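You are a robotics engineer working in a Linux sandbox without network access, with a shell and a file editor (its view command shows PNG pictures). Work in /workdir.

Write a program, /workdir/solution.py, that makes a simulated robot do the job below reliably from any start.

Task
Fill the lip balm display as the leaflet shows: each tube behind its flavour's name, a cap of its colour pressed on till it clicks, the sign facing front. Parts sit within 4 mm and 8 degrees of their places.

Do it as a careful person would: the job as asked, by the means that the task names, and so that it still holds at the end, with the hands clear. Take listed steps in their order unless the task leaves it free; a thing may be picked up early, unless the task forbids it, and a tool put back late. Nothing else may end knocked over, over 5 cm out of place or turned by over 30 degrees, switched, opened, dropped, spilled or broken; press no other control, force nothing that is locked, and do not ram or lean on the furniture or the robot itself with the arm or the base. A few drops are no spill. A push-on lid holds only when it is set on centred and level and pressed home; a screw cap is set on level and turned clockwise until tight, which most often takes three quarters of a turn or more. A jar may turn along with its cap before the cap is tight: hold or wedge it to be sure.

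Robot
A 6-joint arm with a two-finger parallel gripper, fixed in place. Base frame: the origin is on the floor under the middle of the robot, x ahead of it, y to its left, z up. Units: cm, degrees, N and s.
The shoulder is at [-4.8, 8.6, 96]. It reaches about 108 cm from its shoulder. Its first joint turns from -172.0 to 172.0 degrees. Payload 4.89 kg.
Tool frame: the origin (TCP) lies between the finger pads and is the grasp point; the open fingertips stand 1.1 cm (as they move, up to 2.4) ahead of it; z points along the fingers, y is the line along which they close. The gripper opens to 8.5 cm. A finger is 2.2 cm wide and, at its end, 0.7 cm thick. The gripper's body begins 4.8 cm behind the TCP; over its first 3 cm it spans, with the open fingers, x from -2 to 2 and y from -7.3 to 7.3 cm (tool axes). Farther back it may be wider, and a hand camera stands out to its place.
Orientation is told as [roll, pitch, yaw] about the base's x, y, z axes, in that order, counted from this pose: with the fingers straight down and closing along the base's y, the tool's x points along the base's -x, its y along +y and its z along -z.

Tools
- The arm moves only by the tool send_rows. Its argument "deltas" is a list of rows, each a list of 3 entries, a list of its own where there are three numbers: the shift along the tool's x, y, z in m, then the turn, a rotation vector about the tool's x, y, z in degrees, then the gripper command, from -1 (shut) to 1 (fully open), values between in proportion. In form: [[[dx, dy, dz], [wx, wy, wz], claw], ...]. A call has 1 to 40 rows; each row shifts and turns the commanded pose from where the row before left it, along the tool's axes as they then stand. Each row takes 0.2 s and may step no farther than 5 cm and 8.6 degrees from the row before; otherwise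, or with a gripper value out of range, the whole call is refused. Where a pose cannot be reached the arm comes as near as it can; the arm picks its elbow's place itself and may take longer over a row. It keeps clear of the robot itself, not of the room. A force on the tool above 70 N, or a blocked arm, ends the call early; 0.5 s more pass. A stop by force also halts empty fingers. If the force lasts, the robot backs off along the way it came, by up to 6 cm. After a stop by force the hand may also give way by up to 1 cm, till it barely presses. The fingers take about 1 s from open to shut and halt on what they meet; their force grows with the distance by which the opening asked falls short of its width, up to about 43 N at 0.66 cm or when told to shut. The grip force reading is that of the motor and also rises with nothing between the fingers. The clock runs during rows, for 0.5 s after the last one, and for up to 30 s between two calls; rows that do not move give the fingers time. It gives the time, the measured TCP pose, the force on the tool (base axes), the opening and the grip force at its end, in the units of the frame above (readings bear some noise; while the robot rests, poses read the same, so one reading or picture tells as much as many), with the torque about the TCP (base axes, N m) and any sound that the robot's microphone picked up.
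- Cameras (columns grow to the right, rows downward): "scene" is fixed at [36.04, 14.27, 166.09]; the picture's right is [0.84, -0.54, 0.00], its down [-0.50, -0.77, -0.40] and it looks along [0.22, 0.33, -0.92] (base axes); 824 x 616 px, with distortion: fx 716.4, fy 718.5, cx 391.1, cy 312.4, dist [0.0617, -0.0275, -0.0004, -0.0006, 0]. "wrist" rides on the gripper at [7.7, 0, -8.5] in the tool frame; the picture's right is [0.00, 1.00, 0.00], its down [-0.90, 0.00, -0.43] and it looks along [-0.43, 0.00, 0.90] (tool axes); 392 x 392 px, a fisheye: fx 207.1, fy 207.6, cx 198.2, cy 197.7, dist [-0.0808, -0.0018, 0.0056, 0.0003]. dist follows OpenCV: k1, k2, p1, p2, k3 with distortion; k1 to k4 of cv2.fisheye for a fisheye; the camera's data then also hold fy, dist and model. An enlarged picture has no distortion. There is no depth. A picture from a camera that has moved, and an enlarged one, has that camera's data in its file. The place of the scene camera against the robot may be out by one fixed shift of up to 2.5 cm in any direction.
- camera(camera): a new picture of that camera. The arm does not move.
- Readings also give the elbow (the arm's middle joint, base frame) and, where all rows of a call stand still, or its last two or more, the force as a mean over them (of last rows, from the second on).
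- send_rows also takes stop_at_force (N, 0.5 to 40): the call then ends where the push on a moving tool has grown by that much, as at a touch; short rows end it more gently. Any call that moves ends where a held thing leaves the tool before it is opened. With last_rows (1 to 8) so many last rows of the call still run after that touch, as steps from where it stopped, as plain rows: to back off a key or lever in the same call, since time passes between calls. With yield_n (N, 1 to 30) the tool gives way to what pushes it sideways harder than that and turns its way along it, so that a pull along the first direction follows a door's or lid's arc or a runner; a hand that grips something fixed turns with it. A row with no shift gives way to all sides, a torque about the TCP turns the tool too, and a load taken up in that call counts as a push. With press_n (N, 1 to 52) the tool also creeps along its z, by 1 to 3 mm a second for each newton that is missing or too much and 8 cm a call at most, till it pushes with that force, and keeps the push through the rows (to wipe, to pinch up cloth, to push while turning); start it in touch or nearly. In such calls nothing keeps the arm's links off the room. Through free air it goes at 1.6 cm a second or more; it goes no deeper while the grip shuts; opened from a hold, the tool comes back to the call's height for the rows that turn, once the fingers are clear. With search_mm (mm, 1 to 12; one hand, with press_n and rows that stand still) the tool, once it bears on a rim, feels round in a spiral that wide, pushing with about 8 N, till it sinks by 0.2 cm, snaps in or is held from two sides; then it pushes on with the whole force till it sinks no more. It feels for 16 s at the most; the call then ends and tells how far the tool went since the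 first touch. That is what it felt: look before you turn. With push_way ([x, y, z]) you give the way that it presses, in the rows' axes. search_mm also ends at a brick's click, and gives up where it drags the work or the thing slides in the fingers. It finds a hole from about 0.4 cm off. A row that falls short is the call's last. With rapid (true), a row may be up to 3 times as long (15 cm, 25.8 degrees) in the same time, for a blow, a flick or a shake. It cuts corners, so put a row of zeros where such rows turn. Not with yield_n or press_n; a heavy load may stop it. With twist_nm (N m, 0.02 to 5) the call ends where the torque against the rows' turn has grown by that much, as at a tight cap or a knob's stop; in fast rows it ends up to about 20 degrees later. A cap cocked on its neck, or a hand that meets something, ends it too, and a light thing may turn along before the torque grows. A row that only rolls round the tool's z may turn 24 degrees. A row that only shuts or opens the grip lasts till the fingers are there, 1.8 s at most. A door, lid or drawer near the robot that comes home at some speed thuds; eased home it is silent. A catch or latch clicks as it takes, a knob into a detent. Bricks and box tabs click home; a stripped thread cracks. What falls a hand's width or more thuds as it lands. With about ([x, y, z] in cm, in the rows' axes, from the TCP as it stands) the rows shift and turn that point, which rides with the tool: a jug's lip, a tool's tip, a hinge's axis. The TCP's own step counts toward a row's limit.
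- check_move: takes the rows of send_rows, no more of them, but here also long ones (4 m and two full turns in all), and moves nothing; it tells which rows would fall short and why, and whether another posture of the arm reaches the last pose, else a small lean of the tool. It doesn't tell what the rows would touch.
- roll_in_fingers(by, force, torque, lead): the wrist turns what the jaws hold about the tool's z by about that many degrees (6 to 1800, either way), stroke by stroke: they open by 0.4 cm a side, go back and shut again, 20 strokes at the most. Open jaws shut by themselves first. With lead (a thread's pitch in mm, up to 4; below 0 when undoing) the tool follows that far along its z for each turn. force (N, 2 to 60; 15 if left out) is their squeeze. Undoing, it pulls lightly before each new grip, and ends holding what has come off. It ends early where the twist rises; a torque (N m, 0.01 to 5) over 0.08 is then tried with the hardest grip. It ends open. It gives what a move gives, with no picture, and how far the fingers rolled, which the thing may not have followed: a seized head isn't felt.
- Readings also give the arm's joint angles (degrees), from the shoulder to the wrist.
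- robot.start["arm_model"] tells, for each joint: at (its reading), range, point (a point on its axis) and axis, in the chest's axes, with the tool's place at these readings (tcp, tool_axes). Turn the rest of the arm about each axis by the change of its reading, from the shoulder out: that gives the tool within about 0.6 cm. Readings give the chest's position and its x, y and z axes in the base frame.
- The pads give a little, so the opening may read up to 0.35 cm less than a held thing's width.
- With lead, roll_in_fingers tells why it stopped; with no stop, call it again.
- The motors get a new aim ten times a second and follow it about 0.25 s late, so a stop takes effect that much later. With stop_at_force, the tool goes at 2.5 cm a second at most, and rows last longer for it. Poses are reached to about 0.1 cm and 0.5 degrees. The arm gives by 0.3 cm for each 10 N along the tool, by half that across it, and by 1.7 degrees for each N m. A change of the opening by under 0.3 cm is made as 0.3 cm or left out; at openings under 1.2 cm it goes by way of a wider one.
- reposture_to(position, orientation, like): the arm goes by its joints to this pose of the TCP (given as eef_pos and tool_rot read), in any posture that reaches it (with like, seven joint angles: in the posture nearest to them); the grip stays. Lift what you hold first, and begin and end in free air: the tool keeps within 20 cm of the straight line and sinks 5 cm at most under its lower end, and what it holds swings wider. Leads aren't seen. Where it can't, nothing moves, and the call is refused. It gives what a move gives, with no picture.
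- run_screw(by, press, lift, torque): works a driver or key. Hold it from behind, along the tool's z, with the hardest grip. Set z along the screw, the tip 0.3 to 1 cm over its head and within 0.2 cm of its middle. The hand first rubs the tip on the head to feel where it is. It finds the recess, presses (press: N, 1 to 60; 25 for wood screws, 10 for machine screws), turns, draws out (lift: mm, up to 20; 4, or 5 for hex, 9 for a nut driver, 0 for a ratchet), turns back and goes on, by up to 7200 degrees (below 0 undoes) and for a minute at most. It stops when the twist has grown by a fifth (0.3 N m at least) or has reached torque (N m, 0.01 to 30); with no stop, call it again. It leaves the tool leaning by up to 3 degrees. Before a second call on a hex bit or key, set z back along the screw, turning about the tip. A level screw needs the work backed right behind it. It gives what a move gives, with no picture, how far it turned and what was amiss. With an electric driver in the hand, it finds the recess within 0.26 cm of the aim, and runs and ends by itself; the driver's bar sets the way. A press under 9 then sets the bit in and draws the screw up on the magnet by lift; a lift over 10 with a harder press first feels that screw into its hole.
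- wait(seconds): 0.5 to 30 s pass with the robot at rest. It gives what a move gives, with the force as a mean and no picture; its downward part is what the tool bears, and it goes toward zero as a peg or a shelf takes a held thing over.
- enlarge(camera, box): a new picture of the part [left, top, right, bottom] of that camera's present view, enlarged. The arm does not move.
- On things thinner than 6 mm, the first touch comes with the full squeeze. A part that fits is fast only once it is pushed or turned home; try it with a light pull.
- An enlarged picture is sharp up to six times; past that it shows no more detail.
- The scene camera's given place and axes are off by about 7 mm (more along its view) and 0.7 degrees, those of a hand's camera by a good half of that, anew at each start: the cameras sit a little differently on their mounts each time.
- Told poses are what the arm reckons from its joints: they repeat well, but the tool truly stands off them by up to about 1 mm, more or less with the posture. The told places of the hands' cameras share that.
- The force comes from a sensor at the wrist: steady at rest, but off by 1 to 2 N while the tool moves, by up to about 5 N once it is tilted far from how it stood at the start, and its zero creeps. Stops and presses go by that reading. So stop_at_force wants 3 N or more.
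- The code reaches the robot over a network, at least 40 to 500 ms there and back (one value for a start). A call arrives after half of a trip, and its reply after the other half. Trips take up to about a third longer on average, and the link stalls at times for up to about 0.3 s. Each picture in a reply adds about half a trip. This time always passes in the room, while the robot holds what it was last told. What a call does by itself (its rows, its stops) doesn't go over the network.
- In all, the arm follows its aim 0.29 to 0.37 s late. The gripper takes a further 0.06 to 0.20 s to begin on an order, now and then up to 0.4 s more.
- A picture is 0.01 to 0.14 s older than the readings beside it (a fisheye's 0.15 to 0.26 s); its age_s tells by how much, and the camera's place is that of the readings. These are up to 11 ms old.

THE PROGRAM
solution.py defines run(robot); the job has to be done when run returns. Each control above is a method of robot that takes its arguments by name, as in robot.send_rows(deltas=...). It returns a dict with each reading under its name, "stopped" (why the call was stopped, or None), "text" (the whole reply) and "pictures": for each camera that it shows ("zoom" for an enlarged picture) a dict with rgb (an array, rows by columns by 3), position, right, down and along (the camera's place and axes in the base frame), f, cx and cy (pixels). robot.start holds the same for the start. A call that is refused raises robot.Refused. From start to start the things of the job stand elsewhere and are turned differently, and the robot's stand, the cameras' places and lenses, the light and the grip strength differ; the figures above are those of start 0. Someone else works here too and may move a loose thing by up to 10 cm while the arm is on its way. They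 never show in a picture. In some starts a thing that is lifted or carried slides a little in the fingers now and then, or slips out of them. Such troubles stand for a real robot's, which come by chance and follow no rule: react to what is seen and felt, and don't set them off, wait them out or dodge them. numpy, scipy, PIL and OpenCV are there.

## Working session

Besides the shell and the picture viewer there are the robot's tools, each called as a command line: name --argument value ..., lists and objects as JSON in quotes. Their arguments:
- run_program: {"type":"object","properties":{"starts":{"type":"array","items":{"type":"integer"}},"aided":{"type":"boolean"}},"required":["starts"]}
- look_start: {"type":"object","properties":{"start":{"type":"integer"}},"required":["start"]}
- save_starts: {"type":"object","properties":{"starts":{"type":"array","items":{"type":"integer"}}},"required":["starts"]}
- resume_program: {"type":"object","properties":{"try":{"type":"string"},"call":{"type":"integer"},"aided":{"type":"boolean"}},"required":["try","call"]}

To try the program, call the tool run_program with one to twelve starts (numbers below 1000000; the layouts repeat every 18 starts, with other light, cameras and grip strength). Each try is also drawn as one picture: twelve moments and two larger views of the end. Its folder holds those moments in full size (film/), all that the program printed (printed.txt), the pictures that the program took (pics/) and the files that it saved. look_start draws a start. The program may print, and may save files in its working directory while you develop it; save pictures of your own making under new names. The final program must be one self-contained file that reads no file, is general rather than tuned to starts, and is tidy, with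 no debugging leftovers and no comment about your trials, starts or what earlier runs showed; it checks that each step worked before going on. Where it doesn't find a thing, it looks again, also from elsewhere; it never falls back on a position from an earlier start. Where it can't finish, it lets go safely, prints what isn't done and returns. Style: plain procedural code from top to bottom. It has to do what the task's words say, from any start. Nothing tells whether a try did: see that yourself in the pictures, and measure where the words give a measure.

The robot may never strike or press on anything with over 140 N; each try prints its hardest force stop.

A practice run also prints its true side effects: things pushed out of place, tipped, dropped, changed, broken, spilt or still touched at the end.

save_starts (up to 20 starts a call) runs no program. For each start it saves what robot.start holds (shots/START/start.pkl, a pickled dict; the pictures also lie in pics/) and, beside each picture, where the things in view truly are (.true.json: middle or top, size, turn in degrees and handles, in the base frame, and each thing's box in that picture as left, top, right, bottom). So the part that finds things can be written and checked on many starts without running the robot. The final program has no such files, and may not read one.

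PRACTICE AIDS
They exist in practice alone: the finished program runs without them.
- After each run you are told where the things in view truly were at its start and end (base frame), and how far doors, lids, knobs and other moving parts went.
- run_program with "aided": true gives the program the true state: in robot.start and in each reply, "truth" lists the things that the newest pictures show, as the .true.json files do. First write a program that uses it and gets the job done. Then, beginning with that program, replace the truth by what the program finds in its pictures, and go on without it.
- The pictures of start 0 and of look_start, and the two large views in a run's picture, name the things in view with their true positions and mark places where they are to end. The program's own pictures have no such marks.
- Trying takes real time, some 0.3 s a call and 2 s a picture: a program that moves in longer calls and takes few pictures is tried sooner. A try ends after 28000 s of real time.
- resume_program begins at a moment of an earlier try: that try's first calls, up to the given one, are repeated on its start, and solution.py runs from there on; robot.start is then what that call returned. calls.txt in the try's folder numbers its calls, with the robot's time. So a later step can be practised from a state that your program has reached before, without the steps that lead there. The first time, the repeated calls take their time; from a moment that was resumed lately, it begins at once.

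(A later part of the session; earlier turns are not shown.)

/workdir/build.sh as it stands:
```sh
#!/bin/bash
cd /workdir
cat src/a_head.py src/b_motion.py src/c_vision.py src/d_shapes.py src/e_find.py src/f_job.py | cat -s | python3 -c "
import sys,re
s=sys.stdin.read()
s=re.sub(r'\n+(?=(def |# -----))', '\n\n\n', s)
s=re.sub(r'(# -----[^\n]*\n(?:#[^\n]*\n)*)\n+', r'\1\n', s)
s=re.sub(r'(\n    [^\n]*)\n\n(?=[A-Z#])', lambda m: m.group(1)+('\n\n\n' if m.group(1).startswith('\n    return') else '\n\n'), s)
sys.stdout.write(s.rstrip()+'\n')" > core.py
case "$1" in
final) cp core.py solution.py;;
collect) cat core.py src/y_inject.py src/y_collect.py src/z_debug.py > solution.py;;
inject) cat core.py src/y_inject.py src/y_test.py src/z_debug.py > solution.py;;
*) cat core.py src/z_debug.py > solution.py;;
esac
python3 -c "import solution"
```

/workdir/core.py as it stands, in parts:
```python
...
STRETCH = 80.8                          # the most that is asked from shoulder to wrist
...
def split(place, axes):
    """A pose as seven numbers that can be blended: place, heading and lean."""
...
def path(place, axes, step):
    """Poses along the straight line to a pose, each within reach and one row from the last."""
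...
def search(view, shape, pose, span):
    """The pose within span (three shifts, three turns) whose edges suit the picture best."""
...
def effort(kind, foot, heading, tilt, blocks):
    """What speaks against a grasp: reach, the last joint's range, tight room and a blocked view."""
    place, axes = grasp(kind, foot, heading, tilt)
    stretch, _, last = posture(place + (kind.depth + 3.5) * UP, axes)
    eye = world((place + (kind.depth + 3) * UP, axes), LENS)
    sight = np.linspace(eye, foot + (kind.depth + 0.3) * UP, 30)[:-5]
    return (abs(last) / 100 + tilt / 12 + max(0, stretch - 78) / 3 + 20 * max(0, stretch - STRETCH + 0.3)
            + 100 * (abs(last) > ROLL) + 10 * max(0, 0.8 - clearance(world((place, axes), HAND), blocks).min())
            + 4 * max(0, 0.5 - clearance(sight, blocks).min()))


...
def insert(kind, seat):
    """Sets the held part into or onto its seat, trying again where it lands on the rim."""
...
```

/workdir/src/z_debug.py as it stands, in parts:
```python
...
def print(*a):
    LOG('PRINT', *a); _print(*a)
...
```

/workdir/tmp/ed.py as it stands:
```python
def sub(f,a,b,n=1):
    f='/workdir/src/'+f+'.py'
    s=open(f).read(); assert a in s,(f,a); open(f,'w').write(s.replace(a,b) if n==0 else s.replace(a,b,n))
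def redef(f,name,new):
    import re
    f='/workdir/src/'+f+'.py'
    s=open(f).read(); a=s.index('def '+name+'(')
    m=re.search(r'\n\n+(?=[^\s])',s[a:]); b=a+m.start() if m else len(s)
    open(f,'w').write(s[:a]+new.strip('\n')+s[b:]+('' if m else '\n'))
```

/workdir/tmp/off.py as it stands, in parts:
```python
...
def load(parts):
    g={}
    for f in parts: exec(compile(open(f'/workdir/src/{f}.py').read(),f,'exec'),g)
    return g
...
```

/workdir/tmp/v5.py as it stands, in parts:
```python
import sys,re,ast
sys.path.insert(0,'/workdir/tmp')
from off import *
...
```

run_program --starts '[18,21,24,26]' --aided true

```text
start 18: the program ran to its end; ended at 773 s after 473 calls; force stops 0; side effects: none; picture: runs/015_start18/film.png
truly, at the start (base frame, cm): lip balm display middle [65.9, 40.5, 78.2], turned -64.0 degrees; mint lip balm middle [61.0, 61.4, 77.6], turned -81.0 degrees; mint lip balm middle [57.2, 56.1, 77.6], turned -31.0 degrees; mint lip balm middle [64.8, 66.7, 77.6], turned 19.0 degrees; rose lip balm middle [55.7, 65.2, 77.6], turned -81.0 degrees; rose lip balm middle [61.7, 56.9, 77.6], turned -31.0 degrees; rose lip balm middle [65.5, 62.2, 77.6], turned 19.0 degrees; honey lip balm middle [56.4, 60.7, 77.6], turned -81.0 degrees; honey lip balm middle [60.2, 66.0, 77.6], turned -31.0 degrees; honey lip balm middle [66.3, 57.6, 77.6], turned 19.0 degrees; display sign middle [74.5, 18.4, 78.0], turned -99.0 degrees; green cap middle [53.2, 15.7, 75.3], turned -102.0 degrees; green cap middle [59.0, 22.9, 75.3], turned -102.0 degrees; green cap middle [62.1, 18.0, 75.3], turned -102.0 degrees; pink cap middle [54.0, 19.7, 75.3], turned -102.0 degrees; pink cap middle [63.0, 22.0, 75.3], turned -102.0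 degrees
truly, at the end (base frame, cm): lip balm display middle [65.9, 40.5, 78.2], turned -64.0 degrees; mint lip balm middle [58.4, 42.3, 78.5], turned -52.0 degrees; mint lip balm middle [66.3, 46.3, 80.9], turned -60.0 degrees; mint lip balm middle [64.8, 66.7, 77.6], turned 19.0 degrees; rose lip balm middle [64.5, 39.8, 79.7], turned -97.0 degrees; rose lip balm middle [68.4, 41.7, 80.9], turned -60.0 degrees; rose lip balm middle [60.6, 37.9, 78.5], turned -28.0 degrees; honey lip balm middle [70.7, 37.3, 80.9], turned -111.0 degrees; honey lip balm middle [62.8, 33.4, 78.5], turned -44.0 degrees; honey lip balm middle [67.7, 34.3, 79.4], turned 8.0 degrees; display sign middle [71.8, 43.4, 84.4], turned -64.0 degrees; green cap middle [66.3, 46.3, 83.6], turned -87.0 degrees; green cap middle [54.6, 31.3, 74.9], turned -145.0 degrees; green cap middle [58.4, 42.3, 81.2], turned -86.0 degrees; pink cap middle [68.4, 41.7, 83.6], turned -87.0 degrees; pink cap middle [72.2, 27.8, 74.9], turned 103.0 degrees
stopped in row 1: the held thing left the tool
stopped in row 1: the held thing left the tool
stopped in row 1: the held thing left the tool
stopped in row 1: the held thing left the tool
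stopped in row 1: the held thing left the tool
stopped in row 1: the held thing left the tool
stopped in row 1: the held thing left the tool
stopped in row 1: the held thing left the tool
the mint cap is no longer where it was
stopped in row 1: the held thing left the tool
stopped in row 1: the held thing left the tool
real 374 cpu 33

start 21: the program ran to its end; ended at 1175 s after 554 calls; force stops 0; side effects: balm honey cap on the floor; picture: runs/015_start21/film.png
truly, at the start (base frame, cm): lip balm display middle [62.3, 34.6, 78.2], turned 174.0 degrees; mint lip balm middle [43.2, 48.2, 77.6], turned -89.0 degrees; mint lip balm middle [38.7, 43.5, 77.6], turned -39.0 degrees; mint lip balm middle [47.7, 52.9, 77.6], turned 11.0 degrees; rose lip balm middle [38.5, 52.7, 77.6], turned -89.0 degrees; rose lip balm middle [43.3, 43.6, 77.6], turned -39.0 degrees; rose lip balm middle [47.8, 48.3, 77.6], turned 11.0 degrees; honey lip balm middle [38.6, 48.1, 77.6], turned -89.0 degrees; honey lip balm middle [43.1, 52.8, 77.6], turned -39.0 degrees; honey lip balm middle [47.9, 43.7, 77.6], turned 11.0 degrees; display sign middle [64.8, 13.5, 78.0], turned -113.0 degrees; green cap middle [39.2, 12.2, 75.3], turned -103.0 degrees; green cap middle [45.0, 19.3, 75.3], turned -103.0 degrees; green cap middle [48.1, 14.4, 75.3], turned -103.0 degrees; pink cap middle [40.1, 16.2, 75.3], turned -103.0 degrees; pink cap middle [49.1, 18.4, 75.3], turned -103.0 degrees
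truly, at the end (base frame, cm): lip balm display middle [62.3, 34.6, 78.2], turned 174.0 degrees; mint lip balm middle [67.4, 35.6, 79.7], turned -47.0 degrees; mint lip balm middle [66.9, 31.3, 80.9], turned -173.0 degrees; mint lip balm middle [67.9, 40.0, 78.5], turned 89.0 degrees; rose lip balm middle [62.4, 36.1, 79.7], turned -45.0 degrees; rose lip balm middle [62.0, 31.8, 80.9], turned -174.0 degrees; rose lip balm middle [62.9, 40.5, 78.5], turned 56.0 degrees; honey lip balm middle [57.0, 32.3, 80.9], turned 136.0 degrees; honey lip balm middle [57.9, 41.1, 78.5], turned 6.0 degrees; honey lip balm middle [57.4, 36.6, 79.7], turned 56.0 degrees; display sign middle [61.5, 28.1, 84.4], turned 174.0 degrees; green cap middle [67.4, 35.6, 82.4], turned -82.0 degrees; green cap middle [51.4, 22.8, 74.9], turned -101.0 degrees; green cap middle [67.9, 40.0, 81.2], turned -94.0 degrees; pink cap middle [59.1, 30.7, 80.7], turned 4.0 degrees; pink cap middle [47.4, 5.3, 74.8], turned -109.0 degrees
the fingers missed a cap
stopped in row 1: the held thing left the tool
the cap would not go home
the fingers missed a cap
stopped in row 1: the held thing left the tool
stopped in row 1: the held thing left the tool
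the fingers missed a cap
stopped in row 1: the held thing left the tool
stopped in row 1: the held thing left the tool
stopped in row 1: the held thing left the tool
real 511 cpu 42

start 24: the program ran to its end; ended at 783 s after 460 calls; force stops 0; side effects: none; picture: runs/015_start24/film.png
truly, at the start (base frame, cm): lip balm display middle [64.3, 40.9, 78.2], turned -110.0 degrees; mint lip balm middle [59.3, 60.3, 77.6], turned -93.0 degrees; mint lip balm middle [54.5, 56.0, 77.6], turned -43.0 degrees; mint lip balm middle [64.1, 64.7, 77.6], turned 7.0 degrees; rose lip balm middle [55.0, 65.2, 77.6], turned -93.0 degrees; rose lip balm middle [59.1, 55.8, 77.6], turned -43.0 degrees; rose lip balm middle [63.9, 60.1, 77.6], turned 7.0 degrees; honey lip balm middle [54.7, 60.6, 77.6], turned -93.0 degrees; honey lip balm middle [59.6, 64.9, 77.6], turned -43.0 degrees; honey lip balm middle [63.7, 55.5, 77.6], turned 7.0 degrees; display sign middle [66.1, 19.1, 78.0], turned -86.0 degrees; green cap middle [45.7, 16.6, 75.3], turned -102.0 degrees; green cap middle [51.4, 23.8, 75.3], turned -102.0 degrees; green cap middle [54.6, 18.9, 75.3], turned -102.0 degrees; pink cap middle [46.5, 20.6, 75.3], turned -102.0 degrees; pink cap middle [55.5, 23.0, 75.3], turned -102.0 degrees
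truly, at the end (base frame, cm): lip balm display middle [64.3, 40.9, 78.2], turned -110.0 degrees; mint lip balm middle [61.5, 46.3, 78.1], turned -20.0 degrees; mint lip balm middle [68.7, 44.6, 80.9], turned -117.0 degrees; mint lip balm middle [60.4, 47.7, 78.5], turned -50.0 degrees; rose lip balm middle [62.9, 41.4, 79.7], turned -154.0 degrees; rose lip balm middle [67.0, 39.9, 80.9], turned -87.0 degrees; rose lip balm middle [63.4, 44.8, 79.4], turned -150.0 degrees; honey lip balm middle [65.3, 35.2, 80.9], turned -153.0 degrees; honey lip balm middle [57.1, 38.2, 78.5], turned -97.0 degrees; honey lip balm middle [61.2, 36.8, 79.7], turned -53.0 degrees; display sign middle [70.5, 38.6, 84.4], turned -110.0 degrees; green cap middle [40.5, 12.0, 74.8], turned 28.0 degrees; green cap middle [67.4, 45.6, 80.7], turned -146.0 degrees; green cap middle [60.4, 47.7, 81.2], turned -87.0 degrees; pink cap middle [53.7, 37.7, 74.9], turned -85.0 degrees; pink cap middle [55.7, 35.8, 78.2], turned 146.0 degrees
stopped in row 1: the held thing left the tool
stopped in row 1: the held thing left the tool
stopped in row 1: the held thing left the tool
stopped in row 1: the held thing left the tool
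stopped in row 1: the held thing left the tool
stopped in row 1: the held thing left the tool
stopped in row 1: the held thing left the tool
stopped in row 1: the held thing left the tool
stopped in row 1: the held thing left the tool
the display does not stay in its place
stopped in row 1: the held thing left the tool
stopped in row 1: the held thing left the tool
stopped in row 1: the held thing left the tool
real 368 cpu 35

start 26: the program ran to its end; ended at 781 s after 451 calls; force stops 0; side effects: balm rose on the floor; picture: runs/015_start26/film.png
truly, at the start (base frame, cm): lip balm display middle [72.0, 39.3, 78.2], turned -102.0 degrees; mint lip balm middle [64.7, 59.3, 77.6], turned -78.0 degrees; mint lip balm middle [61.2, 53.8, 77.6], turned -28.0 degrees; mint lip balm middle [68.2, 64.8, 77.6], turned 22.0 degrees; rose lip balm middle [59.2, 62.8, 77.6], turned -78.0 degrees; rose lip balm middle [65.7, 54.8, 77.6], turned -28.0 degrees; rose lip balm middle [69.2, 60.3, 77.6], turned 22.0 degrees; honey lip balm middle [60.2, 58.3, 77.6], turned -78.0 degrees; honey lip balm middle [63.7, 63.8, 77.6], turned -28.0 degrees; honey lip balm middle [70.2, 55.8, 77.6], turned 22.0 degrees; display sign middle [84.9, 16.9, 78.0], turned -118.0 degrees; green cap middle [64.5, 14.5, 75.3], turned -80.0 degrees; green cap middle [67.1, 23.4, 75.3], turned -80.0 degrees; green cap middle [71.9, 20.0, 75.3], turned -80.0 degrees; pink cap middle [63.7, 18.6, 75.3], turned -80.0 degrees; pink cap middle [71.1, 24.1, 75.3], turned -80.0 degrees
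truly, at the end (base frame, cm): lip balm display middle [72.0, 39.3, 78.2], turned -102.0 degrees; mint lip balm middle [71.6, 44.5, 79.7], turned -107.0 degrees; mint lip balm middle [75.8, 43.5, 80.9], turned -57.0 degrees; mint lip balm middle [67.3, 45.4, 78.5], turned -6.0 degrees; rose lip balm middle [25.9, 70.5, 0.8], turned -119.0 degrees; rose lip balm middle [74.8, 38.6, 80.9], turned -57.0 degrees; rose lip balm middle [66.1, 40.5, 78.5], turned -33.0 degrees; honey lip balm middle [73.7, 33.8, 80.9], turned -108.0 degrees; honey lip balm middle [65.1, 35.6, 78.5], turned -73.0 degrees; honey lip balm middle [64.4, 17.8, 75.1], turned -59.0 degrees; display sign middle [78.4, 37.8, 84.4], turned -102.0 degrees; green cap middle [75.7, 43.5, 84.5], turned -85.0 degrees; green cap middle [64.0, 37.3, 78.2], turned -44.0 degrees; green cap middle [67.3, 45.4, 81.2], turned -79.0 degrees; pink cap middle [69.3, 34.5, 79.0], turned -89.0 degrees; pink cap middle [73.4, 21.1, 75.2], turned 128.0 degrees
stopped in row 1: the held thing left the tool
stopped in row 1: the held thing left the tool
stopped in row 1: the held thing left the tool
stopped in row 1: the held thing left the tool
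stopped in row 1: the held thing left the tool
stopped in row 1: the held thing left the tool
stopped in row 1: the held thing left the tool
stopped in row 1: the held thing left the tool
stopped in row 1: the held thing left the tool
stopped in row 1: the held thing left the tool
stopped in row 1: the held thing left the tool
stopped in row 1: the held thing left the tool
stopped in row 1: the held thing left the tool
stopped in row 1: the held thing left the tool
real 349 cpu 30
```

```bash
cd /workdir; python3 - <<'E'
import glob,re,ast,numpy as np
for d in sorted(glob.glob('runs/015*')):
    step='';print(d)
    for l in open(d+'/log.txt'):
        if '==' in l: step=l.split('== ')[1].strip()
        m=re.search(r'DROP at (\[.*?\]) foot (\[.*?\])',l)
        if m: print('\n ',step,'z',round(ast.literal_eval(m[2])[2]-74,1),end=' ')
        m=re.search(r'TRUTH .*? (\[.*?\]) tilt (\S+) yaw (\S+) from (\S+)',l)
        if m:
            p=ast.literal_eval(m[1])
            if not (m[2] in('0','0.0','1.0','1') and (abs(p[2]-3.6)<.2 or abs(p[2]-1.3)<.2)): print(f'| {p} t{m[2]} d{m[4]}',end=' ')
    print()
E
grep -n "missed\|would not" -B8 runs/015_start21/log.txt | cut -c1-180 | head -40
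```

```text
runs/015_start18

  ch3 z 9.5 
  tm-2 z 15.2 | [-12.7, 1.8, 3.2] t0 d8.4 | [-4.9, 2.9, 7.0] t0 d4.5 
  th-2 z 15.2 | [5.0, 3.0, 7.0] t0 d4.6 | [6.3, -1.0, 5.5] t90 d1.5 
  cm-2 z 15.1 | [-5.0, 3.0, 9.7] t0 d4.6 | [3.3, -14.1, 1.0] t180 d15.1 
  cr-2 z 8.2 | [0.0, 2.9, 9.7] t0 d5.2 
  ch-2 z 15.1 
  tr-6 z 6.8 | [0.0, -1.5, 5.8] t0 d4.5 | [0.0, 2.9, 7.0] t0 d8.8 | [0.0, -5.8, 4.6] t0 d0.1 
  th-6 z 3.7 | [5.0, 3.0, 7.0] t0 d8.8 | [5.0, -5.8, 4.6] t0 d0.0 | [6.4, -1.0, 5.5] t90 d5.0 
  cr-6 z 15.3 | [0.0, 2.9, 9.7] t0 d8.7 | [14.2, 0.2, 1.0] t180 d15.4 
  ch-6 z 15.2 
runs/015_start21

  cm3 z 15.1 | [9.5, 13.0, 1.0] t0 d13.4 | [2.6, 4.3, 6.9] t180 d2.3 
  ch3 z 15.1 
  cr-2 z 15.0 | [2.6, 4.3, 6.9] t180 d1.7 
  ch-2 z 8.0 
  cr-6 z 15.2 | [2.6, 4.2, 6.9] t180 d3.6 | [11.7, 30.7, 1.0] t90 d31.2 
  ch-6 z 15.0 
runs/015_start24

  tm3 z 6.0 | [-5.1, 2.9, 7.1] t0 d0.2 
  tr3 z 8.9 | [-0.0, 2.9, 7.1] t0 d0.1 
  cm3 z 15.2 | [35.3, -12.4, 1.0] t90 d35.8 
  cr3 z 15.1 | [6.7, -9.0, 1.1] t180 d13.6 
  ch3 z 10.3 
  tm-2 z 15.2 | [-3.4, -2.9, 5.5] t90 d2.1 | [-5.0, 2.8, 7.0] t0 d4.3 
  cm-2 z 15.2 | [35.3, -12.4, 0.9] t90 d41.7 | [-5.5, 1.3, 6.8] t180 d3.0 
  cr-2 z 15.2 | [6.7, -9.0, 1.0] t180 d9.2 
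  ch-2 z 8.5 | [-0.0, -1.5, 5.9] t0 d1.5 | [-0.0, 2.9, 7.1] t0 d2.8 | [-3.4, -2.2, 5.6] t89 d4.0 
  th-6 z 3.6 | [5.0, 2.9, 7.0] t0 d8.7 | [5.0, -5.8, 4.6] t0 d0.1 | [4.9, -1.5, 5.8] t0 d4.3 
  cr-6 z 15.0 | [6.7, -9.0, 1.0] t180 d7.4 | [7.7, -6.3, 4.3] t90 d7.8 
  ch-6 z 32.9 
runs/015_start26

  th3 z 5.8 | [5.0, 3.1, 7.2] t0 d0.2 | [-22.2, -13.2, 3.9] t0 d31.6 | [-15.8, -5.1, 3.9] t0 d22.2 
  cm3 z 13.1 | [-4.9, 2.7, 10.7] t14 d0.6 
  cr3 z 13.1 | [5.2, -1.6, 5.2] t141 d6.1 
  ch3 z 15.0 
  tm-2 z 7.8 | [-5.1, -1.3, 5.9] t0 d0.1 | [-5.0, 3.0, 7.1] t0 d4.4 
  tr-2 z 15.2 | [-20.8, -51.5, -73.0] t90 d48.7 | [0.0, 3.0, 7.1] t0 d9.9 
  th-2 z 15.0 | [4.9, 3.0, 7.1] t0 d4.4 | [22.1, -2.3, 1.3] t90 d17.1 
  cm-2 z 11.9 | [-5.0, 2.8, 10.7] t13 d4.4 | [3.6, -7.3, 4.4] t90 d10.3 
  cr-2 z 15.0 | [5.2, -1.5, 5.3] t126 d5.2 
  ch-2 z 15.0 
  tr-6 z 2.5 | [-20.9, -51.4, -73.0] t90 d50.1 | [0.0, 3.1, 7.1] t0 d8.9 | [0.0, -5.8, 4.7] t0 d0.1 
  th-6 z 2.9 | [4.9, 3.0, 7.1] t0 d8.8 | [5.0, -5.8, 4.7] t0 d0.1 | [22.1, -2.3, 1.3] t90 d17.6 
  cr-6 z 15.1 | [5.2, -1.6, 5.2] t127 d2.7 | [17.4, 5.3, 1.4] t90 d16.5 
  ch-6 z 15.1 
71-277   #35 parts m(43,48) m(48,53) r(48,48) r(38,53) h(48,43)
72-277   #36 parts m(48,15) m(45,20) m(39,12) r(49,19) r(40,16) r(47,10) h(44,15) h(41,20) h(43,11)
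73-277   #37 parts m(45,20) m(48,15) m(39,12) r(40,16) r(47,10) r(49,19) h(44,15) h(41,20) h(43,11)
74-284   #38 parts m(39,12) m(45,19) m(48,14) r(47,10) r(40,16) r(49,18) h(43,11) h(41,20) h(44,15)
75-287   #39 parts m(39,12) m(45,19) m(48,14) r(40,16) r(47,10) r(49,18) h(43,11) h(44,15) h(41,20)
76-292   #40 pick_round CAP like 0.7 at [39.1, 12.24, 74.34] d [0.06, -0.08, 0.02] rot [0.0, 0.0, 0.0]
77-311   settle [0.08, 0.07, 0.05] [0.62, 0.51, 0.41] stretch 14.91
78-313   sink 13.95 8 False z 91.33 foot  F [1.0, 1.0, 0.4] open 2.82 
79:319 PRINT the fingers missed a cap
--
139-477   settle [-0.03, -0.01, -0.02] [0.04, -0.09, -0.27] stretch 45.51
140-481   sink 2.0 4 True z 86.39 foot [62.15, 31.94, 83.38] F [0.7, 0.6, 1.6] open 1.57 
141-484   #55 measure_entry TUBE_HEAD like 0.62 at [61.9, 31.86, 77.67] d [-0.03, -0.03, 0.05] rot [-0.0, -0.2, -0.0]
142-484   #55 measure_held CAP like 0.59 at [61.8, 31.79, 87.15] d [-0.01, 0.0, 0.01] rot [0.0, -0.1, 0.0]
143-484   held [0.45, 0.0, 3.03] [-0.1, 0.7, 0.1] [('pink cap', [0.2, -0.0, 2.0], 1)]
144-484   entry ([61.92, 31.85, 83.87], [-0.05, -0.03, 1.35]) 
145-490   settle [0.01, -0.02, 0.03] [0.28, 0.06, 0.14] stretch 45.21
146-492   sink 2.0 4 True z 86.85 foot [61.82, 31.75, 83.86] F [0.0, 0.3, 1.6] open 1.57 
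147:494 PRINT the cap would not go home
148-500   TRUTH pink cap [2.6, 4.3, 6.9] tilt 180 yaw 4.0 from 2.3 [1.6, 1.6, 1.8]
149-500   TRUTH pink cap [11.3, 17.6, 1.5] tilt 0 yaw -103.0 from 17.8 [1.6, 1.6, 1.8]
150-500   -> False
151-500 == ch3
152-507   #58 parts m(39,12) m(48,14) m(51,23) r(47,10) r(49,18) h(44,15) h(41,20) h(43,11)
153-512   #59 pick_round CAP like 0.76 at [43.23, 11.31, 74.22] d [0.19, -0.05, -0.09] rot [0.0, 0.0, 0.0]
154-514   settle [-0.03, 0.03, 0.01] [-0.24, -0.14, 0.1] stretch 15.24
155-516   sink 9.26 8 False z 86.33 foot  F [0.7, 0.9, 1.4] open 2.82 
156:522 PRINT the fingers missed a cap
--
232-807   TRUTH pink cap [2.6, 4.3, 6.9] tilt 180 yaw 4.0 from 1.7 [1.6, 1.6, 1.8]
233-807   TRUTH pink cap [11.3, 17.5, 1.5] tilt 0 yaw -103.0 from 14.1 [1.6, 1.6, 1.8]
234-807   -> False
235-807 == ch-2
236-813   #84 parts m(48,15) m(51,23) r(49,18) r(53,12) h(43,11) h(44,15)
237-818   #85 pick_round CAP like 0.77 at [43.22, 11.32, 74.23] d [0.26, -0.12, -0.09] rot [0.0, 0.0, 0.0]
238-821   settle [0.02, 0.02, 0.02] [0.16, 0.13, -0.1] stretch 15.3
239-823   sink 9.44 8 False z 85.95 foot  F [0.1, 0.1, 1.1] open 2.82 snap
240:830 PRINT the fingers missed a cap
```

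```bash
cd /workdir; grep -h "settle" runs/01[34]*/log.txt | awk '{print $NF}' | sort -n | head -30 | tr '\n' ' '; echo; grep -h "settle" runs/015*/log.txt | awk '{print $NF}' | sort -n | head -12 | tr '\n' ' '; echo; grep -h "took" runs/01[34]*/log.txt | sed 's/.*tilt \([0-9]*\).*/\1/' | sort -n | uniq -c | tr '\n' ' '; grep -h took runs/015_start21/log.txt | cut -c1-70 | head -8; python3 - <<'E'
import pickle
s=pickle.load(open('/workdir/shots/3/start.pkl','rb'))
for j in s['arm_model']['joints'] if isinstance(s['arm_model'],dict) and 'joints' in s['arm_model'] else [s['arm_model']]: print(j)
E
```

```text
24.35 24.37 26.71 26.8 26.81 27.97 28.28 29.34 29.38 29.54 29.57 29.6 30.2 30.21 30.84 31.33 31.63 31.65 31.77 32.18 32.21 32.27 32.42 32.69 32.72 33.37 33.5 33.68 33.69 34.0 
14.91 15.24 15.3 17.21 17.85 22.61 23.95 24.29 25.86 26.34 27.37 27.89 
    412 0      10 5       4 10       1 20 69   took [64.72, 13.63, 74.3] head 67.58 tilt 0 open 0.61 21.9
127   took [38.64, 43.54, 74.34] head 399.36 tilt 0 open 1.54 22.5
182   took [43.22, 43.65, 74.4] head 399.33 tilt 0 open 1.54 22.5
242   took [38.56, 48.15, 74.37] head 399.27 tilt 0 open 1.54 22.9
342   took [45.06, 19.24, 74.23] head 324.39 tilt 30 open 1.57 22.4
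380   took [40.12, 16.38, 74.18] head 399.39 tilt 20 open 1.6 22.9
548   took [40.94, 20.3, 74.26] head 369.15 tilt 0 open 1.54 23.0
585   took [43.14, 48.24, 74.41] head 399.15 tilt 0 open 1.54 22.8
{'at': [48.21, 1.86, 0.0, 104.98, 106.82, 89.95, 48.2], 'range': [[-170.0, 170.0], [-95.0, 112.0], [0.0, 0.0], [2.0, 164.0], [-66.0, 273.0], [-170.0, 170.0], [-175.0, 175.0]], 'point': [[6.0, 0.0, 0.0], [-4.29, 9.2, 0.0], [-4.29, 9.2, 0.0], [6.4, 1.49, 42.48], [31.4, 29.47, 31.13], [21.93, 37.93, 31.13], [28.59, 45.39, 21.12]], 'axis': [[0.0, 0.0, 1.0], [-0.7456, 0.6664, 0.0], [0.0, 0.0, 0.0], [-0.7456, 0.6664, 0.0], [0.7456, -0.6664, 0.0], [-0.6664, -0.7456, 0.0003], [-0.0009, 0.0004, -1.0]], 'slides': [False, False, False, False, False, False, False], 'tcp': [28.57, 45.4, 6.92], 'tool_axes': [[-1.0, -0.0001, 0.0009], [-0.0001, 1.0, 0.0004], [-0.0009, 0.0004, -1.0]]}
```

```bash
cd /workdir; cat > tmp/e.py <<'E'
import sys; sys.path.insert(0,'/workdir/tmp')
from ed import *
sub('f_job','''    return (abs(last) / 100 + tilt / 12 + max(0, stretch - 78) / 3 + 20 * max(0, stretch - STRETCH + 0.3)
''','''    return (abs(last) / 100 + tilt / 12 + max(0, stretch - 78) / 3 + 20 * max(0, stretch - STRETCH + 0.3, 20 - stretch)
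''')
E
python3 tmp/e.py; ./build.sh
```

```text
(no output)
```

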